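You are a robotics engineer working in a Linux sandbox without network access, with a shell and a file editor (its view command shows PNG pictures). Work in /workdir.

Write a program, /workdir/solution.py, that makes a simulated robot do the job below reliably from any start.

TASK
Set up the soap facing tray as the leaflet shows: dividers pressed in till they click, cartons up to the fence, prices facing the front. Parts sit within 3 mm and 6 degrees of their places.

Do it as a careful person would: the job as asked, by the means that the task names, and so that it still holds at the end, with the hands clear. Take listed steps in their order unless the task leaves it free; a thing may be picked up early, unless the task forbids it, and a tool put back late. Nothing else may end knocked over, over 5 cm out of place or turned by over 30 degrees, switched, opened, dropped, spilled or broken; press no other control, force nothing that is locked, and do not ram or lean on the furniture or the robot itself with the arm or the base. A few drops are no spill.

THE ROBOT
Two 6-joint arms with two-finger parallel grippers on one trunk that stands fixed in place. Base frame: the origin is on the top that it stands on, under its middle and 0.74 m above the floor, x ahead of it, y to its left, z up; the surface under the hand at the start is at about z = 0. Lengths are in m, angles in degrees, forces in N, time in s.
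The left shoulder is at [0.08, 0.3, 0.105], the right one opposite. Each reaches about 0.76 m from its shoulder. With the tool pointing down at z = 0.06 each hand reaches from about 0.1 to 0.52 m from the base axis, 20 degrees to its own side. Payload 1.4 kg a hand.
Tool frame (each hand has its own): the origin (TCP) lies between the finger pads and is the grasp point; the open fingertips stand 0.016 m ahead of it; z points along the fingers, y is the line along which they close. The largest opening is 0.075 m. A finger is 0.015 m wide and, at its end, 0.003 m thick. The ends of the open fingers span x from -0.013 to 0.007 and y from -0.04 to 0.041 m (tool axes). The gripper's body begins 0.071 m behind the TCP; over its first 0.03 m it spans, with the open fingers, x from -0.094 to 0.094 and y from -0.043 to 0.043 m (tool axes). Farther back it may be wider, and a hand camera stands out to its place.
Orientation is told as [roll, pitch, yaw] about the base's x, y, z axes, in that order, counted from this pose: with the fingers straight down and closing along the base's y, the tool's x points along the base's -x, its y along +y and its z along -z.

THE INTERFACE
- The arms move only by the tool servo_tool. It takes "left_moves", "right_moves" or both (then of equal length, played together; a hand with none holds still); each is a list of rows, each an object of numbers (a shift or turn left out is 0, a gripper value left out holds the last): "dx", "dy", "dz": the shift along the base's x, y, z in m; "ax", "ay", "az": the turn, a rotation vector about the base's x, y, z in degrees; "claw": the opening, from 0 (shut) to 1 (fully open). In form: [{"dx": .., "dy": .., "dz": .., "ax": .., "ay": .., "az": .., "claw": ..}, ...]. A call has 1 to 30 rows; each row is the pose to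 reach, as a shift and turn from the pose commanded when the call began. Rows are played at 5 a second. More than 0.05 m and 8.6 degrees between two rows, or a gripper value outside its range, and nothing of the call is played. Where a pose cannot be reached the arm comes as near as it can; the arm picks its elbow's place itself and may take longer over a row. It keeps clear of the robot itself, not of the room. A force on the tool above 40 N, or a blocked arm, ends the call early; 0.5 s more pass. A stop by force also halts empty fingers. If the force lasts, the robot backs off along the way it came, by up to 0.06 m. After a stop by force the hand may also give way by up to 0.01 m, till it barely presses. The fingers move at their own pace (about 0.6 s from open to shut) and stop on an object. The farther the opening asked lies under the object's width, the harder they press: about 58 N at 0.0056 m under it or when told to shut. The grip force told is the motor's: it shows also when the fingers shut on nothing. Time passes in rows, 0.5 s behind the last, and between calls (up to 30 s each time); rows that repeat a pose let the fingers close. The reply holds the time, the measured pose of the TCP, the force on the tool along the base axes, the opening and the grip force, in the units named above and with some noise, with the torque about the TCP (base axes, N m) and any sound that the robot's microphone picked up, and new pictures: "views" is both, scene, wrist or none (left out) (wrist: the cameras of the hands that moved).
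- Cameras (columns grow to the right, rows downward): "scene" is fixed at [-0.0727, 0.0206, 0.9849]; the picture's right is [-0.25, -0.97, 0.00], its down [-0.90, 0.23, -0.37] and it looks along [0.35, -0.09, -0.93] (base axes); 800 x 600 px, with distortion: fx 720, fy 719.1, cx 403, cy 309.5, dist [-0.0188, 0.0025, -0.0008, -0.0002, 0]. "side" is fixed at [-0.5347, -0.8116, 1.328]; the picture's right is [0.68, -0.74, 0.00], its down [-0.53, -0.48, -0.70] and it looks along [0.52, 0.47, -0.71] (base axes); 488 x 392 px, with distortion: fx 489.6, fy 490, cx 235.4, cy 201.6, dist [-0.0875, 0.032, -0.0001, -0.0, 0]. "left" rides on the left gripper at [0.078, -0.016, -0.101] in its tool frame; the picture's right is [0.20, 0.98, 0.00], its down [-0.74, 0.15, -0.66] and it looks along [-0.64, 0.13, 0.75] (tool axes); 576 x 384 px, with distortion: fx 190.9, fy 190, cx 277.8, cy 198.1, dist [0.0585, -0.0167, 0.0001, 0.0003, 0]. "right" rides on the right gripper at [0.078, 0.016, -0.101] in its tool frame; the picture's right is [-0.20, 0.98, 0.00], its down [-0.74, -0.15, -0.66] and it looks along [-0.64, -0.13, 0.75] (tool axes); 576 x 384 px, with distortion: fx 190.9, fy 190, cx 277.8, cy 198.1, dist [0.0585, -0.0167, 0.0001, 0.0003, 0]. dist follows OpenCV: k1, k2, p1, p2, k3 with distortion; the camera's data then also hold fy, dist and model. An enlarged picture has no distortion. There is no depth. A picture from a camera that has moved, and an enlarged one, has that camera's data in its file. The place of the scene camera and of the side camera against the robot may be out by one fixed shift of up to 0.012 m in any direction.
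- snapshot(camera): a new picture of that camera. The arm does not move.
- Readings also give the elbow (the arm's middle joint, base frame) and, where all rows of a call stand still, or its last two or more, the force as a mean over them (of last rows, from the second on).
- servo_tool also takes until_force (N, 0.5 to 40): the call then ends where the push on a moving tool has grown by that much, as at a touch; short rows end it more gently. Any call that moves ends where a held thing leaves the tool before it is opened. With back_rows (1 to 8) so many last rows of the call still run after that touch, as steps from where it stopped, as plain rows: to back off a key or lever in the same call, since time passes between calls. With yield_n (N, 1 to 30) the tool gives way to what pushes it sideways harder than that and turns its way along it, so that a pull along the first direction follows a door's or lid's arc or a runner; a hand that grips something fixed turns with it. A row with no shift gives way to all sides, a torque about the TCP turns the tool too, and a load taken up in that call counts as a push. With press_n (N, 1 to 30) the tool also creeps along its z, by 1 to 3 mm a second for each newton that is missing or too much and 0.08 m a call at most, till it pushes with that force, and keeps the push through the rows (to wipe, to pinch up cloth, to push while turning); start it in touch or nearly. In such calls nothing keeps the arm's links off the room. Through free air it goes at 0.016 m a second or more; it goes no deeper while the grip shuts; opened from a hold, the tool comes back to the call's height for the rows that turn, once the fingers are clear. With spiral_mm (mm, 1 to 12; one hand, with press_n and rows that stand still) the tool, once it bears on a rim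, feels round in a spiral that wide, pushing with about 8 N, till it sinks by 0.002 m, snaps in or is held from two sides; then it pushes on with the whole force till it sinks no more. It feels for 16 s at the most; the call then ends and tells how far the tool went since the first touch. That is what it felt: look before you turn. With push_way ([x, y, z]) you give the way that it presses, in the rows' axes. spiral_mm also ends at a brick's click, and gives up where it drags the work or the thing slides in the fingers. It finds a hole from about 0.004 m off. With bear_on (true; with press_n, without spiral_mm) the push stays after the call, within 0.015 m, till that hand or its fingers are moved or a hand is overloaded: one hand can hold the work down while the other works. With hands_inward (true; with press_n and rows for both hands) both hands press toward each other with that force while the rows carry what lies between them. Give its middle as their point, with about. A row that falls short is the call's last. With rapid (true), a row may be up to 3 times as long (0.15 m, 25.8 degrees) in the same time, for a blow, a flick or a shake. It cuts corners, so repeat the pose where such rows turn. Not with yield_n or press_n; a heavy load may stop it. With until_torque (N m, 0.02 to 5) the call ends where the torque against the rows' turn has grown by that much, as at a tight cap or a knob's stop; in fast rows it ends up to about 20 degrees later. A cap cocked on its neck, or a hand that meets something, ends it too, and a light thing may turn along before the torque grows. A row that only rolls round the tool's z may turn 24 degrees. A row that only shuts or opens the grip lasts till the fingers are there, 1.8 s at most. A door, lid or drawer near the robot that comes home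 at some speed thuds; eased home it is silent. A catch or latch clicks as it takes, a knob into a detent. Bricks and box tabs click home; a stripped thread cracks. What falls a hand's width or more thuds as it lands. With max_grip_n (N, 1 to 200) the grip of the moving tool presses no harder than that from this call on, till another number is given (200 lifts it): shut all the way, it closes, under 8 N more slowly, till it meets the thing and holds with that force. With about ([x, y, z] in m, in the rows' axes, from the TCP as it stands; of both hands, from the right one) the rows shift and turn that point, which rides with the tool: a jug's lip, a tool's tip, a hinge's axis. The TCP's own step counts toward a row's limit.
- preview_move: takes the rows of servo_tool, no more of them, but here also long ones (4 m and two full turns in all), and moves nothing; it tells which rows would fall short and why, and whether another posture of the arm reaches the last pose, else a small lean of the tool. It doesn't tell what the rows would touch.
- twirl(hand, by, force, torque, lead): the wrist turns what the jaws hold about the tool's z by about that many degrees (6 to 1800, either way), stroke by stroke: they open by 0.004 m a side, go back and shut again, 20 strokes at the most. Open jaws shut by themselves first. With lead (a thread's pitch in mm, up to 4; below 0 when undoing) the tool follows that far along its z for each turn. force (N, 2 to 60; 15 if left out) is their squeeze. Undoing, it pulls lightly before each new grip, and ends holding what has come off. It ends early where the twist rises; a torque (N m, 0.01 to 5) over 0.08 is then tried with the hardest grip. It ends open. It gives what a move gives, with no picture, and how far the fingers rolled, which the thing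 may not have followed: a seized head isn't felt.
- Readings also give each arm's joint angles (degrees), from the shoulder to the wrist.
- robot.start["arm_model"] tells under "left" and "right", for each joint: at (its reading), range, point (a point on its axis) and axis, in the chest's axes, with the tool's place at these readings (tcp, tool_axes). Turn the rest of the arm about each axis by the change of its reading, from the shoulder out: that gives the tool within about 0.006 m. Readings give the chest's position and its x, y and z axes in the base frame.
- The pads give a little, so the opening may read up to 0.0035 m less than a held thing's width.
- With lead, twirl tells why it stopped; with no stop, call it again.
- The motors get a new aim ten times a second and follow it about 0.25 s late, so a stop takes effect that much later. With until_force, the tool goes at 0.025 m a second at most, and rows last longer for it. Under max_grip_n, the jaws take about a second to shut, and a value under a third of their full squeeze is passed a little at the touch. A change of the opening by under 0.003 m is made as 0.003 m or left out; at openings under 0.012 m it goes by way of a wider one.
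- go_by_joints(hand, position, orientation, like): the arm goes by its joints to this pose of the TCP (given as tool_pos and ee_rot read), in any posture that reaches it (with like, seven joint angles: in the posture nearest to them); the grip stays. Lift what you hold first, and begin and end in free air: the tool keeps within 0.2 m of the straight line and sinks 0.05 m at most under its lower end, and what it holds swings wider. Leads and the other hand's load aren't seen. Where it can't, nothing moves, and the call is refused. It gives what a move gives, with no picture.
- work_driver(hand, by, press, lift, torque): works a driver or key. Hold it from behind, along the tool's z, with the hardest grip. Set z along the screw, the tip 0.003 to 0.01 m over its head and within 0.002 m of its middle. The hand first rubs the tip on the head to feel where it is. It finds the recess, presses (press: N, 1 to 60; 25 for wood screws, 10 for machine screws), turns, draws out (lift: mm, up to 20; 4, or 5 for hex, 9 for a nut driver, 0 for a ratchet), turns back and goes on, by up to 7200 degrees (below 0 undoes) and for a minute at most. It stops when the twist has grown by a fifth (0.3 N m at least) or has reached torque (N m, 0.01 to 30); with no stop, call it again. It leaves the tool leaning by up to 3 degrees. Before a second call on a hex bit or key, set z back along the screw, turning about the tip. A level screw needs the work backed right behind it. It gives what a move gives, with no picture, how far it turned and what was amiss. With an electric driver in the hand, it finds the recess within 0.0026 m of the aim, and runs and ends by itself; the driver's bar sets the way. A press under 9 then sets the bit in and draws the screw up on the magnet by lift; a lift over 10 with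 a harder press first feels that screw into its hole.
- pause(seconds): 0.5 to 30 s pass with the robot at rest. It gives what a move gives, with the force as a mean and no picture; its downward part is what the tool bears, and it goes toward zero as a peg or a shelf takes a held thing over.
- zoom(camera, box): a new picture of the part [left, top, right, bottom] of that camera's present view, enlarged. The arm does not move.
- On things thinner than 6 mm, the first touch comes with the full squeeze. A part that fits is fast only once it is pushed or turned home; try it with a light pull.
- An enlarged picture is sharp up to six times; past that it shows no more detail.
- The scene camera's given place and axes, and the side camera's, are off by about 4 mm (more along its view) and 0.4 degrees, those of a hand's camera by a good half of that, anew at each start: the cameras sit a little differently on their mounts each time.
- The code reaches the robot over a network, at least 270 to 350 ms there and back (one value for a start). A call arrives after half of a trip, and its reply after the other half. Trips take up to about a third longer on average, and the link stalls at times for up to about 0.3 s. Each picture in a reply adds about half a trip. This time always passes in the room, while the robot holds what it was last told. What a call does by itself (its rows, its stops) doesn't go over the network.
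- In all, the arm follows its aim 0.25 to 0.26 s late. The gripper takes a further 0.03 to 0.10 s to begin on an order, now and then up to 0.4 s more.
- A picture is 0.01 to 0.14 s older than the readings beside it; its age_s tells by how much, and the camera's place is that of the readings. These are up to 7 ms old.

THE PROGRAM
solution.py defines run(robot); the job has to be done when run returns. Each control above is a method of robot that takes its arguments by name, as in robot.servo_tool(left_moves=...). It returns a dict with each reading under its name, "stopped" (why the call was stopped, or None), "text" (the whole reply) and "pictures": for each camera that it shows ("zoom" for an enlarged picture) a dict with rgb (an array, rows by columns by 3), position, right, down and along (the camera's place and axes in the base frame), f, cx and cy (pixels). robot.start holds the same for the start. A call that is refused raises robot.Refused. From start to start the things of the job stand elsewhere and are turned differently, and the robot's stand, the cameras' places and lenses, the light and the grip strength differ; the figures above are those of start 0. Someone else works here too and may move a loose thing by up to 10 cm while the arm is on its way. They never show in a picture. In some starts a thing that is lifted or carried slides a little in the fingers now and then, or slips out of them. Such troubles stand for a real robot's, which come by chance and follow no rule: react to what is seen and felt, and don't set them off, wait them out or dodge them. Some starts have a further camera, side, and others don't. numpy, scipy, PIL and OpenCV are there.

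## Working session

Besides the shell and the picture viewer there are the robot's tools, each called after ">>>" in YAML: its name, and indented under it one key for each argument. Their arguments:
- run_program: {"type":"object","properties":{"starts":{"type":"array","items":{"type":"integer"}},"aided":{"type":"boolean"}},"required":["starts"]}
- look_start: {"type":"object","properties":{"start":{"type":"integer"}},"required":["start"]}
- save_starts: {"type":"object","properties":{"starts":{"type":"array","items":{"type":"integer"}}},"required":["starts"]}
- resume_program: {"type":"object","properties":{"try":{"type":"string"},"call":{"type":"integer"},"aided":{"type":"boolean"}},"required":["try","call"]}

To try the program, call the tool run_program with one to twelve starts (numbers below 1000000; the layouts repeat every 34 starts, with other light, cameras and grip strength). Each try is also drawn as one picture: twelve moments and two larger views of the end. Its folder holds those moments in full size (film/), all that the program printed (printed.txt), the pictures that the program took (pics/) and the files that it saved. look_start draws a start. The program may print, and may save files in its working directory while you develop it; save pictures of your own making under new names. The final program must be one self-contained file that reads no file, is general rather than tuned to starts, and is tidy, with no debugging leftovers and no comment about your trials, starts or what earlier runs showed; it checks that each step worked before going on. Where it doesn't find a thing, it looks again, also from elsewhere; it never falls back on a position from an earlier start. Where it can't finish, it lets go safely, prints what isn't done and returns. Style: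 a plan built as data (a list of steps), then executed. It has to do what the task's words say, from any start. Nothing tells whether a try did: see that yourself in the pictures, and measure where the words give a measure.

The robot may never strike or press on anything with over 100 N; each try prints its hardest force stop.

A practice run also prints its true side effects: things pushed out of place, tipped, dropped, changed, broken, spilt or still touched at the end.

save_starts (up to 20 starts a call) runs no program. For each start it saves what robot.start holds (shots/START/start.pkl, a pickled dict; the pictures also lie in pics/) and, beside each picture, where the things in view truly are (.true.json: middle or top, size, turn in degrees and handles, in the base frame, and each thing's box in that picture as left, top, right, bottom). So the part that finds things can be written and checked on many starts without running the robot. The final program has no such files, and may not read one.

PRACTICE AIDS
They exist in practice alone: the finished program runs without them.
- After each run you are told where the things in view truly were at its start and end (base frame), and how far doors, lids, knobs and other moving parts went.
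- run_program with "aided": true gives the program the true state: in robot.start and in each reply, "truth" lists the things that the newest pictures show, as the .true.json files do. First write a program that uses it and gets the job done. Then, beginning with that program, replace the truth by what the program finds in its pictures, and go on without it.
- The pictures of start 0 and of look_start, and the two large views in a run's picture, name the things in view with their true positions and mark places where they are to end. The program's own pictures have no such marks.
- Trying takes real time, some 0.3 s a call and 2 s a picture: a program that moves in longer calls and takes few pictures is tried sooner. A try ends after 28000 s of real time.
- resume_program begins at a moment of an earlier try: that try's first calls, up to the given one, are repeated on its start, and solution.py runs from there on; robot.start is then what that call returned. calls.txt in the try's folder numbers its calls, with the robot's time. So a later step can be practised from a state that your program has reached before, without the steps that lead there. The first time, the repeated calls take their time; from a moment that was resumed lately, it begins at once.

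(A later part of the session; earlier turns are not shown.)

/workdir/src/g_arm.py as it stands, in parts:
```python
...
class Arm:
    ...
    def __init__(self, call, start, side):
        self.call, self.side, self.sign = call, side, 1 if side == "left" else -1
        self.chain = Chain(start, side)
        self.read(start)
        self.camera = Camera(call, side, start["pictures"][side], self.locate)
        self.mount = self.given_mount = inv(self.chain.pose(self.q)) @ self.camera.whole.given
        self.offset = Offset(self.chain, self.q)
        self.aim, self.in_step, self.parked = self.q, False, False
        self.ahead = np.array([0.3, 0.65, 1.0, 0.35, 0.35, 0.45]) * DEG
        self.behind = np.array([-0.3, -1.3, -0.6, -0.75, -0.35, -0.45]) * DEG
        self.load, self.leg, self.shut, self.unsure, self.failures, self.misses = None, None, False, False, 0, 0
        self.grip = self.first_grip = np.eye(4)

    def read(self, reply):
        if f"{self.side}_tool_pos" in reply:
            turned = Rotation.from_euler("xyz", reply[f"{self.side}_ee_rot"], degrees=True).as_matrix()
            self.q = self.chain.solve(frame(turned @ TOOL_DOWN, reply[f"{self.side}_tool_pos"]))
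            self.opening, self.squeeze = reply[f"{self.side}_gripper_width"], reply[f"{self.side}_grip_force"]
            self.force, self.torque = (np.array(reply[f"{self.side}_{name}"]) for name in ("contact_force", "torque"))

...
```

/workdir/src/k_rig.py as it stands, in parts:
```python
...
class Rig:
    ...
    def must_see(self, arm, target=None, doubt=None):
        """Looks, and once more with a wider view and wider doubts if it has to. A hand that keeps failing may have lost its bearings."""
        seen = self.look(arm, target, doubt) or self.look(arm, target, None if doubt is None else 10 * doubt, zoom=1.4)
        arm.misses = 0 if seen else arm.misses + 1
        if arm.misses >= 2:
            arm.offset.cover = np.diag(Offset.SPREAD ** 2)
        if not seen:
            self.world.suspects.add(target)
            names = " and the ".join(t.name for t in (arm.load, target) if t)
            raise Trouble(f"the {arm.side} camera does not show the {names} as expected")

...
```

```bash
cd /workdir && sed -i 's/self.failures, self.misses = /self.failures, self.blanks = /' src/g_arm.py && sed -i 's/arm\.misses = 0 if seen else arm\.misses + 1/arm.blanks = 0 if seen else arm.blanks + 1/; s/if arm\.misses >= 2/if arm.blanks >= 2/' src/k_rig.py && sed -n 175,200p src/k_rig.py && cat > dev/lint.py <<'EOF'
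"""Poor man's linter: undefined globals, unused globals, attribute/method clashes, unused methods."""
import ast, sys, builtins, symtable, re
f = sys.argv[1] if len(sys.argv) > 1 else 'solution.py'
src = open(f).read(); tree = ast.parse(src)
top = symtable.symtable(src, f, 'exec')
defined = {s.get_name() for s in top.get_symbols() if s.is_assigned() or s.is_imported() or s.is_namespace()}
used = set()
def walk(t, path):
    for s in t.get_symbols():
        if s.is_referenced() and (s.is_global() or t is top):
            used.add(s.get_name())
            if s.get_name() not in defined and not hasattr(builtins, s.get_name()):
                print('UNDEFINED', s.get_name(), 'in', path)
        if t.get_type() == 'function' and s.is_assigned() and s.is_local() and not s.is_referenced() and not s.is_free() and not s.get_name().startswith('_'):
            if not any(s.get_name() in [x.get_name() for x in c.get_symbols() if x.is_free()] for c in allkids(t)):
                print('unused local', s.get_name(), 'in', path)
        if t.get_type() == 'function' and s.is_parameter() and not s.is_referenced() and s.get_name() not in ('self',) and not s.get_name().startswith(('_', '.')):
            if not any(s.get_name() in [x.get_name() for x in c.get_symbols() if x.is_free()] for c in allkids(t)):
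                print('unused parameter', s.get_name(), 'in', path)
    for c in t.get_children(): walk(c, path + '.' + c.get_name())
def allkids(t):
    for c in t.get_children():
        yield c; yield from allkids(c)
walk(top, '')
print('unused globals', sorted(defined - used))
methods = {}
for n in ast.walk(tree):
    if isinstance(n, ast.ClassDef):
        for m in n.body:
            if isinstance(m, ast.FunctionDef): methods.setdefault(m.name, []).append(n.name)
stored, loaded = set(), set()
for n in ast.walk(tree):
    if isinstance(n, ast.Attribute):
        (stored if isinstance(n.ctx, ast.Store) else loaded).add(n.attr)
print('attribute/method clashes', {k: methods[k] for k in stored if k in methods})
print('unused methods', [k for k in methods if k not in loaded and not k.startswith('__')])
print('stored, never read', sorted(stored - loaded))
names = [n.name for n in tree.body if isinstance(n, (ast.FunctionDef, ast.ClassDef))]
print('defined twice', sorted({n for n in names if names.count(n) > 1}))
EOF
./build.sh && python dev/lint.py
```

```text
            load.pose = pose
            for _ in range(1 + bool(k)):
                fit = Fit([view], things, [load], [Freedom([load], hand.pose, self.SLIP_DOUBT)], tries=12)
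            held = clearances(apply(hand.pose, PADS), [load], 0.01).min() < 2.5 * MM
            options.append((fit.share(load) * held - 0.04 * bool(k), k, load.pose))
        best, _, pose = max(options)
        trace('   slip?', round(share, 2), np.round([o[0] for o in options], 2), np.round(gap(UPRIGHT, inv(fitted) @ pose) * (1e3, 1e3, 1e3, 57, 57, 57), 1))  #DBG
        slid = best > max(share + 0.15, 0.55)
        trace('SLID') if slid else 0  #DBG
        load.pose = pose if slid else fitted
        return best if slid else share

    def must_see(self, arm, target=None, doubt=None):
        """Looks, and once more with a wider view and wider doubts if it has to. A hand that keeps failing may have lost its bearings."""
        seen = self.look(arm, target, doubt) or self.look(arm, target, None if doubt is None else 10 * doubt, zoom=1.4)
        arm.blanks = 0 if seen else arm.blanks + 1
        if arm.blanks >= 2:
            arm.offset.cover = np.diag(Offset.SPREAD ** 2)
        if not seen:
            self.world.suspects.add(target)
            names = " and the ".join(t.name for t in (arm.load, target) if t)
            raise Trouble(f"the {arm.side} camera does not show the {names} as expected")

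    def fit_mount(self, arm, views):
        """Finds how the camera sits on the hand, from the outline of the open fingers."""
        fingers = Thing("fingers", shift(0, 0, 1), Shape([s for side in SIDES for s in finger_solids(side, arm.opening, 0)]))
unused parameter y0 in .box
unused parameter y1 in .box
unused parameter z0 in .box
unused parameter z1 in .box
unused parameter axis in .prism
unused parameter lo in .prism
unused parameter hi in .prism
unused parameter z1 in .rounded
unused parameter r in .rounded
unused local arc in .rounded
unused parameter middle in .cheek
unused parameter side in .cheek
unused local s in .ticket_shape
unused parameter proud in .leaflet_shape.patch
unused parameter side in .finger_solids
unused parameter opening in .finger_solids
unused local rings in .finger_solids
unused local z in .finger_solids
unused local inner in .finger_solids
unused local thin in .finger_solids
unused local thick in .finger_solids
unused local ahead in .Camera.close_up
unused local side in .link_solid
unused local ring in .link_solid
unused local total in .Survey.classify
unused parameter name in .resting
unused parameter things in .empty_slots
unused parameter name in .World.named
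unused local stands_in in .World.riders
unused parameter blockers in .World.find_leaflet
unused local stack in .World.find_leaflet
unused local pose in .World.find_leaflet
unused parameter camera in .World.find_group
unused local pose in .World.find_group
unused local flip in .World.find_group
unused parameter camera in .World.find_loose
unused local worth in .World.find_astray
unused parameter part in .World.search.lambda
unused local marks in .Arm.spaced
unused local out in .Mover.raised
unused local T in .Mover.way_out
unused parameter eager in .grasps
unused local price in .grasps
unused local spare in .grasps
unused parameter without in .Planner.variant
unused parameter avoid in .Planner.aside
unused local steps in .Planner.pair_room
unused parameter view in .Rig.__init__.lambda
unused local pinch in .Rig.check_grip
unused local last in .Rig.look_for
unused local ix in ._state
unused globals ['carton_shape', 'load_state', 'run', 'ticket_shape']
attribute/method clashes {'pose': ['Chain', 'Offset', 'Arm'], 'corners': ['Thing'], 'weight': ['Offset'], 'bend': ['Offset'], 'value': ['Fit'], 'aim': ['Hands'], 'height': ['Hands'], 'hidden': ['Planner'], 'lead': ['Arm'], 'leg': ['Planner'], 'call': ['Rig'], 'doubt': ['Fit'], 'view': ['Camera'], 'locate': ['Arm']}
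unused methods []
stored, never read ['S']
defined twice []
```

```bash
cd /workdir && grep -nE "\.(weight|bend|value|aim|height|hidden|lead|call|doubt|view|locate|corners)(, [a-z_.]+)* [-+]?= " src/*.py dev/head.py | cut -c1-200; grep -n "^class" src/*.py dev/head.py; cat dev/head.py
```

```text
src/a_geom.py:104:        self.corners = corners[hull.vertices]
src/a_geom.py:124:        self.corners = np.vstack([s.corners for s in solids])
src/a_geom.py:146:        self.name, self.pose, self.shape, self.doubt = name, pose, shape or SHAPES[name], 1.6 * MM
src/a_geom.py:147:        self.astray, self.lead = False, 0.02
src/c_fit.py:61:        self.call, self.name, self.locate, self.table = call, name, locate, np.zeros(3, np.float32)
src/c_fit.py:62:        self.whole, self.bend, self.kept = View(picture), picture["dist"][:2] if "dist" in picture else (0, 0), []
src/c_fit.py:212:        self.value = np.zeros(6)
src/c_fit.py:281:        self.weight = np.where(peak, strength ** 3 / (1 + strength ** 3), 0) * (0.5 + 0.5 * mid / (mid.max(1, keepdims=True) + 1e-6))
src/c_fit.py:346:            f.value = value[6 * k:6 * k + 6]
src/e_find.py:43:        self.view = view
src/e_find.py:46:        self.area, self.hidden = self.open.copy(), ~view.rgb.any(2)
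src/e_find.py:159:        self.height = np.zeros(np.ceil((WORK_AREA[1] + 0.2 - self.corner) / self.CELL).astype(int), np.float32)
src/e_find.py:163:        self.height = cv2.erode(self.height, np.ones((2, 2), np.uint8))
src/e_find.py:238:        self.height = np.zeros(np.ceil((WORK_AREA[1] + 0.1 - self.corner) / self.CELL).astype(int))
src/e_find.py:249:                self.height += 0.01 * standing
src/e_find.py:251:        self.height = cv2.dilate(self.height, np.ones((3, 3)))
src/f_world.py:87:    part.lead = min(0.2, vote - max((other[0] for other in results if other[1] != k), default=0))
src/f_world.py:134:                thing.doubt = max(0.4 * MM if thing in seated else 1.6 * MM, thing.astray * 2 * MM)
src/f_world.py:283:                part.astray, part.doubt = True, 3 * MM
src/g_arm.py:81:        self.call, self.side, self.sign = call, side, 1 if side == "left" else -1
src/g_arm.py:87:        self.aim, self.in_step, self.parked = self.q, False, False
src/g_arm.py:132:        self.aim, self.in_step, self.parked = q, True, False
src/g_arm.py:149:            self.aim, self.parked = path[first:first + 30][-1], False
src/g_arm.py:151:                self.aim, self.in_step = self.q, False
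src/k_rig.py:145:            target.doubt = min(target.doubt, 0.8 * MM)
src/k_rig.py:252:            thing.doubt = 5 * MM
src/l_skill.py:90:            part.astray, part.doubt = not lies_flat or part.lead < 0.15, 2 * MM
src/m_job.py:51:            part.astray, part.doubt = True, 3 * MM
src/a_geom.py:93:class Solid:
src/a_geom.py:119:class Shape:
src/a_geom.py:140:class Thing:
src/c_fit.py:4:class View:
src/c_fit.py:55:class Camera:
src/c_fit.py:141:class Edges:
src/c_fit.py:205:class Freedom:
src/c_fit.py:227:class Fit:
src/d_kin.py:17:class Chain:
src/e_find.py:39:class Survey:
src/e_find.py:152:class Relief:
src/e_find.py:231:class Clutter:
src/f_world.py:91:class World:
src/g_arm.py:4:class Trouble(Exception):
src/g_arm.py:8:class Offset:
src/g_arm.py:72:class Arm:
src/h_room.py:79:class Mover:
src/i_plan.py:48:class Leg:
src/i_plan.py:71:class Planner:
src/k_rig.py:4:class Rig:
src/l_skill.py:49:class Hands(Rig):
src/m_job.py:4:class Job(Hands):
dev/head.py:49:class _Shim:
import pickle as _pk, time as _tm, os as _os
SCORES=[]; _N=[0,0]; _TRUTH=[[]]; _T0=_tm.time()
np.set_printoptions(linewidth=200,suppress=True)
def trace(*a):
    with open('trace.txt','a') as f: print(f'[{_N[0]}]',*a,file=f)
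def logcall(name,args,reply):
    _N[0]+=1
    if reply.get('truth'):
        _TRUTH[0]=reply['truth']; _os.makedirs('cases',exist_ok=True); _pk.dump(reply['truth'],open(f'cases/{_N[0]}.truth','wb'))
    with open('texts.txt','a') as f: print(_N[0],name,{k:(v if not k.endswith('moves') else len(v)) for k,v in args.items()},reply['text'].replace('\n',' | '),file=f)
    if 'heard' in reply['text']: trace('HEARD',reply['text'].partition('heard:')[2].split('\n')[0])
    if reply['stopped']: trace('STOPPED',reply['stopped'])
def _overlay(view,things,chosen,im=None,col=(0,255,0)):
    im=view.rgb[...,::-1].copy() if im is None else im
    for u in Edges(view,things,chosen,pitch=3).uv: im[int(round(u[1])),int(round(u[0]))]=col
    return im
def _truth_error(rig,part):
    T=_TRUTH[0]
    if isinstance(T,dict): T=T.get('things',T)
    try:
        tr=[t for t in T if 'base' in t['name']]
        c=[t for t in T if t['name'].split()[-1]==part.kind]
        if not tr or not c: return ''
        P=shift(*tr[0]['centre'][:2],0)@turn(Z,tr[0]['yaw']*DEG)
        mine=apply(inv(rig.tray.pose),part.place)
        yaw=turn(Z,heading(rig.tray.pose[:3,0])); P=shift(*tr[0]['centre'][:2],0)@yaw
        t=min(c,key=lambda t:norm(apply(inv(P),t['centre'])-mine))
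        true=apply(inv(P),t['centre'])
        return f" true {np.round(true*1000,1)} tilt {t['tilt']} est-true {np.round((mine-true)*1000,1)}" if norm(mine-true)<0.03 else ''
    except Exception as e: return repr(e)
def loglook(rig,arm,view,things,fit,seen):
    _os.makedirs('looks',exist_ok=True); cv2.imwrite(f'looks/{_N[0]:04d}.jpg',_overlay(view,things,fit.chosen),[cv2.IMWRITE_JPEG_QUALITY,92,cv2.IMWRITE_JPEG_SAMPLING_FACTOR,cv2.IMWRITE_JPEG_SAMPLING_FACTOR_444])
    k=(1e3,)*3+(57.3,)*3; main=fit.chosen[-1]
    trace('look',arm.side[0],'OK' if seen else 'FAILED',' '.join(f'{t.kind[:3]}:{fit.share(t):.2f}/{fit.count.get(t,0)}' for t in fit.chosen),'hand',np.round(fit.freedoms[-1].change*k,1),*(['grip' if arm.load else 'part',np.round(fit.freedoms[-2].change*k,1)] if len(fit.freedoms)>1 else []),_truth_error(rig,main))
_OFF=[0]
_ARMKEYS='q aim mount ahead behind opening parked in_step shut unsure grip first_grip force torque'.split()
def _state(J):
    T=J.world.things; ix=lambda t: T.index(t) if t in T else None
    return dict(things=[(t.name,t.pose,t.doubt,t.astray) for t in T],eye=J.eye.pose,table=J.scene.table,steps=J.steps,fast=J.world.fast,groups=J.world.groups,tried=[(J.arms.index(a),k,p) for a,k,p in J.tried],
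        arms=[dict({k:getattr(a,k) for k in _ARMKEYS},load=ix(a.load),leg=a.leg and (a.leg.tool,a.leg.width,a.leg.depth),offset=(a.offset.state,a.offset.cover,a.offset.last)) for a in J.arms])
def save_state(J):
    _os.makedirs('states',exist_ok=True)
    if not _os.path.exists('states/start.pkl'): _pk.dump(dict(J.robot.start),open('states/start.pkl','wb'))
    _pk.dump(dict(_state(J),clutter=(J.clutter.height.astype(np.float32),J.clutter.away),backdrop=J.world.backdrop and {k:v.astype(np.float16) for k,v in J.world.backdrop.items()}),open(f'states/{_N[0]}.pkl','wb'))
def save_case(J,arm,target,doubt,zoom):
    if _OFF[0]: return
    _os.makedirs('cases',exist_ok=True)
    _pk.dump(dict(_state(J),arm=J.arms.index(arm),target=target and J.world.things.index(target),doubt=doubt,zoom=zoom),open(f'cases/{_N[0]+1}.pkl','wb'))
class _Shim:
    def __init__(self,robot,start): self.__dict__.update(robot=robot,start=start)
    def __getattr__(self,k): return getattr(self.robot,k)
def load_state(robot,run,call,kind='states'):
    d=f'/workdir/runs/{run}/states'; S=_pk.load(open(f'{d}/../{kind}/{call}.pkl','rb')); J=Job(_Shim(robot,_pk.load(open(f'{d}/start.pkl','rb'))))
    T=J.world.things=[Thing(*t[:2]) for t in S['things']]; J.eye.pose=S['eye']; J.scene.table=S.get('table',J.scene.table); J.clutter.height,J.clutter.away=S.get('clutter',(J.clutter.height,J.clutter.away)); J.S=S; J.world.backdrop={k:v.astype(np.float32) for k,v in (S.get('backdrop') or {}).items()}; J.steps=S['steps']; J.world.fast=S['fast']; J.world.groups=S['groups']; J.tried=[(J.arms[a],k,p) for a,k,p in S['tried']]
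    for t,s in zip(T,S['things']): t.doubt=s[2]; t.astray=len(s)>3 and s[3]
    for a,D in zip(J.arms,S['arms']):
        for k in _ARMKEYS: setattr(a,k,D.get(k,False))
        a.load=None if D['load'] is None else T[D['load']]; a.offset.state,a.offset.cover,a.offset.last=D['offset']; a.leg=D['leg'] and Leg(a,a.load,*D['leg'])
    _N[0]=call
    return J
def seat_error(world,part):
    class R: tray=world.named('tray')[0] if world.named('tray') else None
    return _truth_error(R,part) if R.tray and part is not R.tray else ''
```

>>> run_program:
  starts: [46,50,56,57,59,60,62,63,65,66,67,35]
  aided: true

```text
start 46: the program ran to its end; ended at 1432 s after 735 calls; force stops 0; side effects: none; picture: runs/030_start46/film.png
truly, at the start (base frame, m): facing tray base middle [0.386, 0.009, 0.016], turned -94.0 degrees; pull sled middle [0.544, 0.38, 0.027], turned 81.0 degrees; pull sled middle [0.445, 0.285, 0.027], turned -112.0 degrees; pull sled middle [0.425, 0.195, 0.027], turned -89.0 degrees; front fence middle [0.509, 0.01, 0.023], turned -95.0 degrees; pink price ticket middle [0.205, -0.247, 0.005], turned -7.0 degrees; pink soap carton middle [0.289, -0.218, 0.036], turned -116.0 degrees; pink soap carton middle [0.495, -0.224, 0.036], turned -92.0 degrees; green price ticket middle [0.281, -0.153, 0.005], turned -115.0 degrees; green soap carton middle [0.411, -0.345, 0.036], turned -96.0 degrees; green soap carton middle [0.404, -0.21, 0.036], turned -93.0 degrees; yellow price ticket middle [0.174, -0.081, 0.005], turned -169.0 degrees; yellow soap carton middle [0.29, -0.344, 0.036], turned -74.0 degrees; yellow soap carton middle [0.579, -0.272, 0.036], turned -87.0 degrees; lane divider middle [0.215, 0.271, 0.033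], turned -90.0 degrees; lane divider middle [0.215, 0.231, 0.033], turned -90.0 degrees
truly, at the end (base frame, m): facing tray base middle [0.386, 0.009, 0.016], turned -94.0 degrees; pull sled middle [0.369, 0.08, 0.037], turned -93.0 degrees; pull sled middle [0.366, 0.01, 0.037], turned -94.0 degrees; pull sled middle [0.361, -0.06, 0.037], turned -94.0 degrees; front fence middle [0.337, 0.011, 0.028], turned -94.0 degrees; pink price ticket middle [0.341, 0.082, 0.04], turned -94.0 degrees; pink soap carton middle [0.363, 0.079, 0.05], turned -93.0 degrees; pink soap carton middle [0.393, 0.079, 0.05], turned 86.0 degrees; green price ticket middle [0.336, 0.011, 0.04], turned -94.0 degrees; green soap carton middle [0.358, 0.011, 0.05], turned -93.0 degrees; green soap carton middle [0.389, 0.009, 0.05], turned -93.0 degrees; yellow price ticket middle [0.332, -0.058, 0.04], turned -94.0 degrees; yellow soap carton middle [0.354, -0.059, 0.05], turned -93.0 degrees; yellow soap carton middle [0.386, -0.061, 0.05], turned -94.0 degrees; lane divider middle [0.396, 0.113, 0.033], turned -94.0 degrees; lane divider middle [0.391, 0.043, 0.033], turned -94.0 degrees

start 50: the program ran to its end; ended at 1540 s after 855 calls; force stops 0; side effects: none; picture: runs/030_start50/film.png
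truly, at the start (base frame, m): facing tray base middle [0.365, 0.083, 0.016], turned -88.0 degrees; pull sled middle [0.449, 0.42, 0.027], turned 96.0 degrees; pull sled middle [0.168, 0.34, 0.027], turned 15.0 degrees; pull sled middle [0.438, 0.299, 0.027], turned -108.0 degrees; front fence middle [0.485, 0.052, 0.023], turned -99.0 degrees; pink price ticket middle [0.195, 0.15, 0.005], turned 15.0 degrees; pink soap carton middle [0.318, -0.11, 0.036], turned -93.0 degrees; pink soap carton middle [0.433, -0.09, 0.036], turned -87.0 degrees; green price ticket middle [0.194, -0.152, 0.005], turned 98.0 degrees; green soap carton middle [0.342, -0.237, 0.036], turned -72.0 degrees; green soap carton middle [0.382, -0.15, 0.036], turned -96.0 degrees; yellow price ticket middle [0.161, 0.014, 0.005], turned 20.0 degrees; yellow soap carton middle [0.249, -0.183, 0.036], turned -95.0 degrees; yellow soap carton middle [0.533, -0.126, 0.036], turned -126.0 degrees; lane divider middle [0.287, 0.416, 0.033], turned -93.0 degrees; lane divider middle [0.285, 0.376, 0.033], turned -93.0 degrees
truly, at the end (base frame, m): facing tray base middle [0.365, 0.083, 0.016], turned -88.0 degrees; pull sled middle [0.344, 0.083, 0.037], turned -88.0 degrees; pull sled middle [0.342, 0.152, 0.037], turned -88.0 degrees; pull sled middle [0.347, 0.012, 0.037], turned -88.0 degrees; front fence middle [0.316, 0.081, 0.028], turned -88.0 degrees; pink price ticket middle [0.313, 0.151, 0.04], turned -88.0 degrees; pink soap carton middle [0.335, 0.151, 0.05], turned -88.0 degrees; pink soap carton middle [0.367, 0.153, 0.05], turned -88.0 degrees; green price ticket middle [0.315, 0.082, 0.04], turned -88.0 degrees; green soap carton middle [0.368, 0.082, 0.05], turned -89.0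 degrees; green soap carton middle [0.335, 0.081, 0.05], turned -88.0 degrees; yellow price ticket middle [0.318, 0.012, 0.04], turned -88.0 degrees; yellow soap carton middle [0.338, 0.012, 0.05], turned -88.0 degrees; yellow soap carton middle [0.371, 0.013, 0.05], turned -88.0 degrees; lane divider middle [0.364, 0.188, 0.033], turned -88.0 degrees; lane divider middle [0.366, 0.118, 0.033], turned -88.0 degrees

start 56: the program ran to its end; ended at 1542 s after 789 calls; force stops 0; side effects: none; picture: runs/030_start56/film.png
truly, at the start (base frame, m): facing tray base middle [0.383, 0.085, 0.016], turned -95.0 degrees; pull sled middle [0.422, 0.461, 0.027], turned -88.0 degrees; pull sled middle [0.452, 0.37, 0.027], turned -106.0 degrees; pull sled middle [0.403, 0.288, 0.027], turned -97.0 degrees; front fence middle [0.497, 0.114, 0.023], turned -90.0 degrees; pink price ticket middle [0.2, 0.19, 0.005], turned -121.0 degrees; pink soap carton middle [0.299, -0.099, 0.036], turned -83.0 degrees; pink soap carton middle [0.506, -0.11, 0.036], turned -76.0 degrees; green price ticket middle [0.193, -0.061, 0.005], turned 143.0 degrees; green soap carton middle [0.408, -0.234, 0.036], turned -106.0 degrees; green soap carton middle [0.393, -0.111, 0.036], turned -133.0 degrees; yellow price ticket middle [0.187, 0.106, 0.005], turned -101.0 degrees; yellow soap carton middle [0.178, -0.203, 0.036], turned -108.0 degrees; yellow soap carton middle [0.488, -0.239, 0.036], turned -104.0 degrees; lane divider middle [0.242, 0.4, 0.033], turned -109.0 degrees; lane divider middle [0.229, 0.362, 0.033], turned -109.0 degrees
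truly, at the end (base frame, m): facing tray base middle [0.383, 0.084, 0.016], turned -94.0 degrees; pull sled middle [0.357, 0.016, 0.037], turned -95.0 degrees; pull sled middle [0.367, 0.156, 0.037], turned -95.0 degrees; pull sled middle [0.363, 0.086, 0.037], turned -95.0 degrees; front fence middle [0.333, 0.088, 0.028], turned -94.0 degrees; pink price ticket middle [0.339, 0.157, 0.04], turned -94.0 degrees; pink soap carton middle [0.36, 0.157, 0.05], turned -95.0 degrees; pink soap carton middle [0.391, 0.154, 0.05], turned 85.0 degrees; green price ticket middle [0.333, 0.09, 0.04], turned -95.0 degrees; green soap carton middle [0.386, 0.084, 0.05], turned -95.0 degrees; green soap carton middle [0.353, 0.087, 0.05], turned -95.0 degrees; yellow price ticket middle [0.328, 0.019, 0.04], turned -94.0 degrees; yellow soap carton middle [0.379, 0.015, 0.05], turned -94.0 degrees; yellow soap carton middle [0.349, 0.018, 0.05], turned -94.0 degrees; lane divider middle [0.377, -0.02, 0.033], turned -95.0 degrees; lane divider middle [0.382, 0.049, 0.033], turned -94.0 degrees
At the divider: the divider has not clicked.
At the sled: the left camera does not show the sled as expected.

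start 57: the program ran to its end; ended at 1835 s after 969 calls; force stops 0; side effects: none; picture: runs/030_start57/film.png
truly, at the start (base frame, m): facing tray base middle [0.366, 0.092, 0.016], turned -90.0 degrees; pull sled middle [0.484, 0.45, 0.027], turned 91.0 degrees; pull sled middle [0.42, 0.36, 0.027], turned -80.0 degrees; pull sled middle [0.444, 0.266, 0.027], turned -93.0 degrees; front fence middle [0.504, 0.104, 0.023], turned -85.0 degrees; pink price ticket middle [0.181, 0.162, 0.005], turned 78.0 degrees; pink soap carton middle [0.287, -0.091, 0.036], turned -103.0 degrees; pink soap carton middle [0.528, -0.126, 0.036], turned -175.0 degrees; green price ticket middle [0.309, -0.301, 0.005], turned -88.0 degrees; green soap carton middle [0.39, -0.182, 0.036], turned -10.0 degrees; green soap carton middle [0.349, -0.098, 0.036], turned -100.0 degrees; yellow price ticket middle [0.21, 0.23, 0.005], turned -82.0 degrees; yellow soap carton middle [0.251, -0.169, 0.036], turned -57.0 degrees; yellow soap carton middle [0.599, -0.182, 0.036], turned -102.0 degrees; lane divider middle [0.262, 0.42, 0.033], turned -96.0 degrees; lane divider middle [0.258, 0.38, 0.033], turned -96.0 degrees
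truly, at the end (base frame, m): facing tray base middle [0.366, 0.092, 0.016], turned -90.0 degrees; pull sled middle [0.345, 0.162, 0.037], turned -90.0 degrees; pull sled middle [0.344, 0.023, 0.037], turned -90.0 degrees; pull sled middle [0.346, 0.093, 0.037], turned -90.0 degrees; front fence middle [0.317, 0.092, 0.028], turned -90.0 degrees; pink price ticket middle [0.317, 0.164, 0.04], turned -90.0 degrees; pink soap carton middle [0.337, 0.163, 0.05], turned -90.0 degrees; pink soap carton middle [0.369, 0.162, 0.05], turned -90.0 degrees; green price ticket middle [0.317, 0.094, 0.04], turned -90.0 degrees; green soap carton middle [0.369, 0.092, 0.05], turned -90.0 degrees; green soap carton middle [0.338, 0.092, 0.05], turned -91.0 degrees; yellow price ticket middle [0.316, 0.023, 0.04], turned -90.0 degrees; yellow soap carton middle [0.338, 0.023, 0.05], turned -89.0 degrees; yellow soap carton middle [0.369, 0.023, 0.05], turned -89.0 degrees; lane divider middle [0.369, -0.013, 0.033], turned -90.0 degrees; lane divider middle [0.369, 0.057, 0.033], turned -90.0 degrees
At the divider: the divider has not clicked.
At the divider: the divider has not clicked.
At the divider: the divider has not clicked.
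At the divider: the divider has not clicked.
At the divider: the divider has not clicked.
At the divider: the divider has not clicked.
At the divider: the divider has not clicked.
Not done: the divider at (35, 3.4, 33) mm on the tray.

start 59: the program ran to its end; ended at 1827 s after 970 calls; force stops 0; side effects: none; picture: runs/030_start59/film.png
truly, at the start (base frame, m): facing tray base middle [0.387, -0.031, 0.016], turned -94.0 degrees; pull sled middle [0.585, 0.366, 0.027], turned 122.0 degrees; pull sled middle [0.47, 0.259, 0.027], turned -67.0 degrees; pull sled middle [0.454, 0.157, 0.027], turned -105.0 degrees; front fence middle [0.504, -0.032, 0.023], turned -92.0 degrees; pink price ticket middle [0.272, -0.053, 0.006], turned -78.0 degrees; pink soap carton middle [0.265, -0.232, 0.036], turned 140.0 degrees; pink soap carton middle [0.472, -0.213, 0.036], turned -89.0 degrees; green price ticket middle [0.531, -0.262, 0.005], turned -14.0 degrees; green soap carton middle [0.379, -0.29, 0.036], turned -84.0 degrees; green soap carton middle [0.362, -0.208, 0.036], turned -77.0 degrees; yellow price ticket middle [0.211, 0.256, 0.005], turned -138.0 degrees; yellow soap carton middle [0.218, -0.319, 0.036], turned -78.0 degrees; yellow soap carton middle [0.453, -0.292, 0.036], turned 26.0 degrees; lane divider middle [0.312, 0.275, 0.033], turned -96.0 degrees; lane divider middle [0.308, 0.235, 0.033], turned -96.0 degrees
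truly, at the end (base frame, m): facing tray base middle [0.387, -0.031, 0.016], turned -94.0 degrees; pull sled middle [0.371, 0.04, 0.037], turned -94.0 degrees; pull sled middle [0.366, -0.03, 0.037], turned -94.0 degrees; pull sled middle [0.361, -0.099, 0.037], turned -94.0 degrees; front fence middle [0.338, -0.028, 0.028], turned -94.0 degrees; pink price ticket middle [0.343, 0.042, 0.04], turned -94.0 degrees; pink soap carton middle [0.364, 0.04, 0.05], turned -94.0 degrees; pink soap carton middle [0.396, 0.038, 0.05], turned -94.0 degrees; green price ticket middle [0.338, -0.028, 0.04], turned -94.0 degrees; green soap carton middle [0.389, -0.033, 0.05], turned -93.0 degrees; green soap carton middle [0.359, -0.03, 0.05], turned -93.0 degrees; yellow price ticket middle [0.333, -0.099, 0.04], turned -94.0 degrees; yellow soap carton middle [0.385, -0.102, 0.05], turned 86.0 degrees; yellow soap carton middle [0.354, -0.099, 0.05], turned 86.0 degrees; lane divider middle [0.388, -0.067, 0.033], turned -94.0 degrees; lane divider middle [0.392, 0.003, 0.033], turned -94.0 degrees
At the yellow ticket: the right arm was stopped: the pose is out of its reach.
At the yellow ticket: the right fingers did not close on the yellow ticket.

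start 60: the program ran to its end; ended at 1806 s after 959 calls; force stops 0; side effects: none; picture: runs/030_start60/film.png
truly, at the start (base frame, m): facing tray base middle [0.369, -0.035, 0.016], turned -85.0 degrees; pull sled middle [0.572, 0.377, 0.027], turned -96.0 degrees; pull sled middle [0.466, 0.284, 0.027], turned 73.0 degrees; pull sled middle [0.464, 0.191, 0.027], turned -95.0 degrees; front fence middle [0.502, 0.005, 0.023], turned -82.0 degrees; pink price ticket middle [0.203, -0.154, 0.005], turned -142.0 degrees; pink soap carton middle [0.296, -0.228, 0.036], turned -96.0 degrees; pink soap carton middle [0.544, -0.214, 0.036], turned -125.0 degrees; green price ticket middle [0.184, 0.039, 0.005], turned -68.0 degrees; green soap carton middle [0.366, -0.345, 0.036], turned -78.0 degrees; green soap carton middle [0.441, -0.213, 0.036], turned -74.0 degrees; yellow price ticket middle [0.19, -0.218, 0.005], turned -82.0 degrees; yellow soap carton middle [0.266, -0.308, 0.036], turned -100.0 degrees; yellow soap carton middle [0.488, -0.355, 0.036], turned -159.0 degrees; lane divider middle [0.292, 0.328, 0.033], turned -87.0 degrees; lane divider middle [0.293, 0.288, 0.033], turned -87.0 degrees
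truly, at the end (base frame, m): facing tray base middle [0.369, -0.035, 0.016], turned -85.0 degrees; pull sled middle [0.343, 0.033, 0.037], turned -86.0 degrees; pull sled middle [0.354, -0.106, 0.037], turned -85.0 degrees; pull sled middle [0.348, -0.037, 0.037], turned -85.0 degrees; front fence middle [0.319, -0.04, 0.028], turned -85.0 degrees; pink price ticket middle [0.313, 0.03, 0.04], turned -85.0 degrees; pink soap carton middle [0.333, 0.033, 0.05], turned -86.0 degrees; pink soap carton middle [0.367, 0.034, 0.05], turned -86.0 degrees; green price ticket middle [0.319, -0.039, 0.04], turned -85.0 degrees; green soap carton middle [0.341, -0.037, 0.05], turned -86.0 degrees; green soap carton middle [0.372, -0.035, 0.05], turned -85.0 degrees; yellow price ticket middle [0.324, -0.108, 0.04], turned -85.0 degrees; yellow soap carton middle [0.346, -0.107, 0.05], turned -85.0 degrees; yellow soap carton middle [0.378, -0.104, 0.05], turned -85.0 degrees; lane divider middle [0.363, 0.069, 0.033], turned -85.0 degrees; lane divider middle [0.368, 0.0, 0.033], turned -85.0 degrees

start 62: the program ran to its end; ended at 1597 s after 828 calls; force stops 0; side effects: none; picture: runs/030_start62/film.png
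truly, at the start (base frame, m): facing tray base middle [0.369, 0.078, 0.016], turned -90.0 degrees; pull sled middle [0.57, 0.427, 0.027], turned -90.0 degrees; pull sled middle [0.432, 0.406, 0.027], turned -96.0 degrees; pull sled middle [0.41, 0.283, 0.027], turned -92.0 degrees; front fence middle [0.497, 0.102, 0.023], turned -87.0 degrees; pink price ticket middle [0.201, 0.041, 0.005], turned -14.0 degrees; pink soap carton middle [0.266, -0.131, 0.036], turned -87.0 degrees; pink soap carton middle [0.465, -0.128, 0.036], turned 6.0 degrees; green price ticket middle [0.161, -0.123, 0.005], turned 109.0 degrees; green soap carton middle [0.349, -0.205, 0.036], turned -121.0 degrees; green soap carton middle [0.341, -0.1, 0.036], turned -84.0 degrees; yellow price ticket middle [0.218, -0.061, 0.005], turned 115.0 degrees; yellow soap carton middle [0.272, -0.243, 0.036], turned -118.0 degrees; yellow soap carton middle [0.496, -0.2, 0.036], turned -98.0 degrees; lane divider middle [0.255, 0.361, 0.033], turned -91.0 degrees; lane divider middle [0.255, 0.321, 0.033], turned -91.0 degrees
truly, at the end (base frame, m): facing tray base middle [0.369, 0.078, 0.016], turned -90.0 degrees; pull sled middle [0.348, 0.148, 0.037], turned -90.0 degrees; pull sled middle [0.347, 0.078, 0.037], turned -90.0 degrees; pull sled middle [0.347, 0.008, 0.037], turned -90.0 degrees; front fence middle [0.32, 0.077, 0.028], turned -90.0 degrees; pink price ticket middle [0.319, 0.146, 0.04], turned -90.0 degrees; pink soap carton middle [0.34, 0.148, 0.05], turned -90.0 degrees; pink soap carton middle [0.372, 0.148, 0.05], turned 90.0 degrees; green price ticket middle [0.319, 0.077, 0.04], turned -90.0 degrees; green soap carton middle [0.373, 0.078, 0.05], turned -90.0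 degrees; green soap carton middle [0.341, 0.077, 0.05], turned -89.0 degrees; yellow price ticket middle [0.319, 0.009, 0.04], turned -90.0 degrees; yellow soap carton middle [0.371, 0.008, 0.05], turned -90.0 degrees; yellow soap carton middle [0.341, 0.008, 0.05], turned -90.0 degrees; lane divider middle [0.372, -0.027, 0.033], turned -90.0 degrees; lane divider middle [0.371, 0.183, 0.033], turned -90.0 degrees
At the divider: the divider has not clicked.

start 63: the program ran to its end; ended at 1696 s after 869 calls; force stops 0; side effects: none; picture: runs/030_start63/film.png
truly, at the start (base frame, m): facing tray base middle [0.386, 0.006, 0.016], turned -85.0 degrees; pull sled middle [0.553, 0.359, 0.027], turned 100.0 degrees; pull sled middle [0.433, 0.267, 0.027], turned -100.0 degrees; pull sled middle [0.462, 0.195, 0.027], turned -92.0 degrees; front fence middle [0.505, -0.01, 0.023], turned -90.0 degrees; pink price ticket middle [0.288, 0.105, 0.005], turned 94.0 degrees; pink soap carton middle [0.192, -0.17, 0.036], turned -112.0 degrees; pink soap carton middle [0.528, -0.199, 0.036], turned -55.0 degrees; green price ticket middle [0.195, 0.158, 0.005], turned -98.0 degrees; green soap carton middle [0.261, -0.217, 0.036], turned -57.0 degrees; green soap carton middle [0.374, -0.247, 0.036], turned -118.0 degrees; yellow price ticket middle [0.388, 0.345, 0.005], turned -88.0 degrees; yellow soap carton middle [0.269, -0.346, 0.036], turned -98.0 degrees; yellow soap carton middle [0.432, -0.18, 0.036], turned -86.0 degrees; lane divider middle [0.29, 0.327, 0.033], turned -87.0 degrees; lane divider middle [0.292, 0.288, 0.033], turned -87.0 degrees
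truly, at the end (base frame, m): facing tray base middle [0.386, 0.006, 0.016], turned -85.0 degrees; pull sled middle [0.358, 0.073, 0.037], turned -85.0 degrees; pull sled middle [0.369, -0.066, 0.037], turned -85.0 degrees; pull sled middle [0.365, 0.004, 0.037], turned -86.0 degrees; front fence middle [0.336, 0.002, 0.028], turned -85.0 degrees; pink price ticket middle [0.33, 0.072, 0.04], turned -85.0 degrees; pink soap carton middle [0.352, 0.073, 0.05], turned -87.0 degrees; pink soap carton middle [0.383, 0.075, 0.05], turned -85.0 degrees; green price ticket middle [0.336, 0.002, 0.04], turned -85.0 degrees; green soap carton middle [0.39, 0.006, 0.05], turned -86.0 degrees; green soap carton middle [0.358, 0.004, 0.05], turned -85.0 degrees; yellow price ticket middle [0.342, -0.069, 0.04], turned -85.0 degrees; yellow soap carton middle [0.362, -0.067, 0.05], turned -85.0 degrees; yellow soap carton middle [0.394, -0.064, 0.05], turned -85.0 degrees; lane divider middle [0.38, 0.111, 0.033], turned -85.0 degrees; lane divider middle [0.391, -0.029, 0.033], turned -86.0 degrees
At the fence: something keeps the left fingers from the fence.

start 65: the program ran to its end; ended at 1597 s after 833 calls; force stops 0; side effects: none; picture: runs/030_start65/film.png
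truly, at the start (base frame, m): facing tray base middle [0.375, -0.032, 0.016], turned -94.0 degrees; pull sled middle [0.506, 0.362, 0.027], turned 94.0 degrees; pull sled middle [0.462, 0.28, 0.027], turned -80.0 degrees; pull sled middle [0.44, 0.181, 0.027], turned 96.0 degrees; front fence middle [0.5, -0.014, 0.023], turned -99.0 degrees; pink price ticket middle [0.196, -0.152, 0.005], turned 164.0 degrees; pink soap carton middle [0.27, -0.21, 0.036], turned -78.0 degrees; pink soap carton middle [0.522, -0.214, 0.036], turned -11.0 degrees; green price ticket middle [0.159, 0.171, 0.005], turned 53.0 degrees; green soap carton middle [0.409, -0.292, 0.036], turned -85.0 degrees; green soap carton middle [0.348, -0.213, 0.036], turned -92.0 degrees; yellow price ticket middle [0.179, -0.222, 0.005], turned -92.0 degrees; yellow soap carton middle [0.3, -0.289, 0.036], turned 141.0 degrees; yellow soap carton middle [0.484, -0.276, 0.036], turned -86.0 degrees; lane divider middle [0.29, 0.293, 0.033], turned -96.0 degrees; lane divider middle [0.286, 0.253, 0.033], turned -96.0 degrees
truly, at the end (base frame, m): facing tray base middle [0.375, -0.032, 0.016], turned -94.0 degrees; pull sled middle [0.353, -0.03, 0.037], turned -94.0 degrees; pull sled middle [0.348, -0.1, 0.037], turned -95.0 degrees; pull sled middle [0.358, 0.04, 0.037], turned -94.0 degrees; front fence middle [0.326, -0.029, 0.028], turned -94.0 degrees; pink price ticket middle [0.33, 0.042, 0.04], turned -94.0 degrees; pink soap carton middle [0.382, 0.038, 0.05], turned -94.0 degrees; pink soap carton middle [0.351, 0.041, 0.05], turned 86.0 degrees; green price ticket middle [0.325, -0.028, 0.04], turned -94.0 degrees; green soap carton middle [0.347, -0.031, 0.05], turned -93.0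 degrees; green soap carton middle [0.379, -0.031, 0.05], turned -94.0 degrees; yellow price ticket middle [0.321, -0.098, 0.04], turned -94.0 degrees; yellow soap carton middle [0.341, -0.099, 0.05], turned 86.0 degrees; yellow soap carton middle [0.374, -0.101, 0.05], turned -94.0 degrees; lane divider middle [0.38, 0.003, 0.033], turned -94.0 degrees; lane divider middle [0.375, -0.067, 0.033], turned -94.0 degrees
At the yellow ticket: the yellow ticket sticks in its guides.

start 66: the program ran to its end; ended at 1811 s after 931 calls; force stops 0; side effects: none; picture: runs/030_start66/film.png
truly, at the start (base frame, m): facing tray base middle [0.389, 0.128, 0.016], turned -89.0 degrees; pull sled middle [0.523, 0.456, 0.027], turned 80.0 degrees; pull sled middle [0.436, 0.352, 0.027], turned -95.0 degrees; pull sled middle [0.116, 0.173, 0.027], turned 176.0 degrees; front fence middle [0.507, 0.07, 0.023], turned -91.0 degrees; pink price ticket middle [0.24, -0.175, 0.005], turned -103.0 degrees; pink soap carton middle [0.282, -0.102, 0.036], turned 137.0 degrees; pink soap carton middle [0.459, -0.133, 0.036], turned 25.0 degrees; green price ticket middle [0.153, -0.037, 0.005], turned 37.0 degrees; green soap carton middle [0.394, -0.226, 0.036], turned -67.0 degrees; green soap carton middle [0.389, -0.153, 0.036], turned -64.0 degrees; yellow price ticket middle [0.519, 0.232, 0.005], turned -134.0 degrees; yellow soap carton middle [0.29, -0.216, 0.036], turned -13.0 degrees; yellow soap carton middle [0.594, -0.18, 0.036], turned -118.0 degrees; lane divider middle [0.239, 0.423, 0.033], turned -68.0 degrees; lane divider middle [0.253, 0.386, 0.033], turned -68.0 degrees
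truly, at the end (base frame, m): facing tray base middle [0.389, 0.128, 0.016], turned -89.0 degrees; pull sled middle [0.366, 0.197, 0.037], turned -88.0 degrees; pull sled middle [0.37, 0.057, 0.037], turned -88.0 degrees; pull sled middle [0.369, 0.128, 0.037], turned -89.0 degrees; front fence middle [0.339, 0.127, 0.028], turned -89.0 degrees; pink price ticket middle [0.337, 0.197, 0.04], turned -89.0 degrees; pink soap carton middle [0.359, 0.196, 0.05], turned 91.0 degrees; pink soap carton middle [0.391, 0.198, 0.05], turned 92.0 degrees; green price ticket middle [0.339, 0.128, 0.04], turned -89.0 degrees; green soap carton middle [0.361, 0.127, 0.05], turned 91.0 degrees; green soap carton middle [0.391, 0.128, 0.05], turned 91.0 degrees; yellow price ticket middle [0.341, 0.058, 0.04], turned -90.0 degrees; yellow soap carton middle [0.362, 0.057, 0.05], turned 92.0 degrees; yellow soap carton middle [0.394, 0.059, 0.05], turned -88.0 degrees; lane divider middle [0.393, 0.093, 0.033], turned -89.0 degrees; lane divider middle [0.389, 0.233, 0.033], turned -89.0 degrees

start 67: the program ran to its end; ended at 3839 s after 2410 calls; force stops 0; side effects: none; picture: runs/030_start67/film.png
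truly, at the start (base frame, m): facing tray base middle [0.381, 0.11, 0.016], turned -88.0 degrees; pull sled middle [0.572, 0.461, 0.027], turned 80.0 degrees; pull sled middle [0.441, 0.365, 0.027], turned 61.0 degrees; pull sled middle [0.454, 0.28, 0.027], turned -90.0 degrees; front fence middle [0.502, 0.092, 0.023], turned -88.0 degrees; pink price ticket middle [0.207, -0.063, 0.005], turned 12.0 degrees; pink soap carton middle [0.277, -0.101, 0.036], turned -111.0 degrees; pink soap carton middle [0.484, -0.093, 0.036], turned -102.0 degrees; green price ticket middle [0.337, -0.283, 0.005], turned -103.0 degrees; green soap carton middle [0.343, -0.213, 0.036], turned -77.0 degrees; green soap carton middle [0.352, -0.11, 0.036], turned -134.0 degrees; yellow price ticket middle [0.186, 0.04, 0.005], turned -175.0 degrees; yellow soap carton middle [0.242, -0.176, 0.036], turned 176.0 degrees; yellow soap carton middle [0.567, -0.138, 0.036], turned -89.0 degrees; lane divider middle [0.265, 0.444, 0.033], turned -96.0 degrees; lane divider middle [0.26, 0.404, 0.033], turned -96.0 degrees
truly, at the end (base frame, m): facing tray base middle [0.381, 0.11, 0.016], turned -88.0 degrees; pull sled middle [0.357, 0.179, 0.037], turned -87.0 degrees; pull sled middle [0.36, 0.109, 0.037], turned -88.0 degrees; pull sled middle [0.361, 0.04, 0.037], turned -89.0 degrees; front fence middle [0.501, 0.167, 0.022], turned -89.0 degrees; pink price ticket middle [0.45, -0.43, 0.005], turned -180.0 degrees; pink soap carton middle [0.277, -0.101, 0.036], turned -111.0 degrees; pink soap carton middle [0.484, -0.093, 0.036], turned -102.0 degrees; green price ticket middle [0.337, -0.283, 0.005], turned -103.0 degrees; green soap carton middle [0.343, -0.213, 0.036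], turned -77.0 degrees; green soap carton middle [0.352, -0.11, 0.036], turned -134.0 degrees; yellow price ticket middle [0.186, 0.04, 0.005], turned -175.0 degrees; yellow soap carton middle [0.242, -0.176, 0.036], turned 176.0 degrees; yellow soap carton middle [0.567, -0.138, 0.036], turned -89.0 degrees; lane divider middle [0.388, 0.005, 0.033], turned -88.0 degrees; lane divider middle [0.385, 0.075, 0.033], turned -87.0 degrees
At the pink ticket: something is in the way of the pink ticket.
At the pink ticket: the pink ticket does not go between its guides.
At the pink ticket: the pink ticket does not go between its guides.
At the pink ticket: the pink ticket does not go between its guides.
At the pink ticket: the pink ticket does not go between its guides.
At the pink ticket: the pink ticket does not go between its guides.
At the pink ticket: the pink ticket does not go between its guides.
At the pink ticket: the pink ticket does not go between its guides.
At the sled: the left camera does not show the pink ticket as expected.
At the pink ticket: the left camera does not show the pink ticket as expected.
At the pink ticket: something is in the way of the pink ticket.
At the pink ticket: the pink ticket does not go between its guides.
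At the fence: the right camera does not show the pink ticket as expected.
At the fence: the fence lies another way than it seemed to.
At the fence: the fence does not lie as it seemed to.
At the fence: the right fingers did not close on the fence.
At the fence: the fence sticks in its guides.
At the fence: the fence sticks in its guides.
At the fence: the fence sticks in its guides.
At the fence: the fence does not go between its guides.
At the fence: the fence sticks in its guides.
At the fence: the fence does not go between its guides.
At the fence: the fence does not go between its guides.
At the fence: the fence does not go between its guides.
At the fence: the fence does not go between its guides.
Giving up: the fence cannot be brought to its place.
Not done: the fence at (0, -49.4, 27.5) mm on the tray.
Not done: the pink ticket at (-70, -49.4, 40) mm on the tray.
Not done: the green ticket at (0, -49.4, 40) mm on the tray.
Not done: the yellow ticket at (70, -49.4, 40) mm on the tray.
Not done: the pink carton at (-70, -27.6, 50) mm on the tray.
Not done: the green carton at (0, -27.6, 50) mm on the tray.
Not done: the yellow carton at (70, -27.6, 50) mm on the tray.
Not done: the pink carton at (-70, 3.8, 50) mm on the tray.
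Not done: the green carton at (0, 3.8, 50) mm on the tray.
Not done: the yellow carton at (70, 3.8, 50) mm on the tray.

start 35: the program ran to its end; ended at 1527 s after 793 calls; force stops 0; side effects: none; picture: runs/030_start35/film.png
truly, at the start (base frame, m): facing tray base middle [0.389, -0.033, 0.016], turned -86.0 degrees; pull sled middle [0.462, 0.317, 0.027], turned -79.0 degrees; pull sled middle [0.471, 0.244, 0.027], turned 85.0 degrees; pull sled middle [0.454, 0.175, 0.027], turned -84.0 degrees; front fence middle [0.505, -0.01, 0.023], turned -90.0 degrees; pink price ticket middle [0.18, 0.151, 0.005], turned -171.0 degrees; pink soap carton middle [0.178, -0.087, 0.036], turned -82.0 degrees; pink soap carton middle [0.525, -0.24, 0.036], turned -116.0 degrees; green price ticket middle [0.186, -0.242, 0.005], turned -159.0 degrees; green soap carton middle [0.404, -0.328, 0.036], turned -65.0 degrees; green soap carton middle [0.27, -0.173, 0.036], turned -82.0 degrees; yellow price ticket middle [0.188, 0.094, 0.005], turned 87.0 degrees; yellow soap carton middle [0.398, -0.246, 0.036], turned -106.0 degrees; yellow soap carton middle [0.526, -0.329, 0.036], turned -65.0 degrees; lane divider middle [0.238, 0.33, 0.033], turned -90.0 degrees; lane divider middle [0.239, 0.29, 0.033], turned -90.0 degrees
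truly, at the end (base frame, m): facing tray base middle [0.389, -0.033, 0.016], turned -86.0 degrees; pull sled middle [0.367, -0.034, 0.037], turned -85.0 degrees; pull sled middle [0.363, 0.035, 0.037], turned -85.0 degrees; pull sled middle [0.372, -0.104, 0.037], turned -86.0 degrees; front fence middle [0.34, -0.037, 0.028], turned -86.0 degrees; pink price ticket middle [0.334, 0.032, 0.04], turned -85.0 degrees; pink soap carton middle [0.356, 0.035, 0.05], turned -86.0 degrees; pink soap carton middle [0.387, 0.038, 0.05], turned -86.0 degrees; green price ticket middle [0.34, -0.035, 0.04], turned -86.0 degrees; green soap carton middle [0.392, -0.032, 0.05], turned -86.0 degrees; green soap carton middle [0.36, -0.035, 0.05], turned -85.0 degrees; yellow price ticket middle [0.345, -0.106, 0.04], turned -85.0 degrees; yellow soap carton middle [0.367, -0.104, 0.05], turned -85.0 degrees; yellow soap carton middle [0.397, -0.102, 0.05], turned -86.0 degrees; lane divider middle [0.389, 0.002, 0.033], turned -86.0 degrees; lane divider middle [0.384, 0.072, 0.033], turned -86.0 degrees
At the divider: the divider sticks in its guides.
At the green ticket: the right camera does not show the green ticket as expected.
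```

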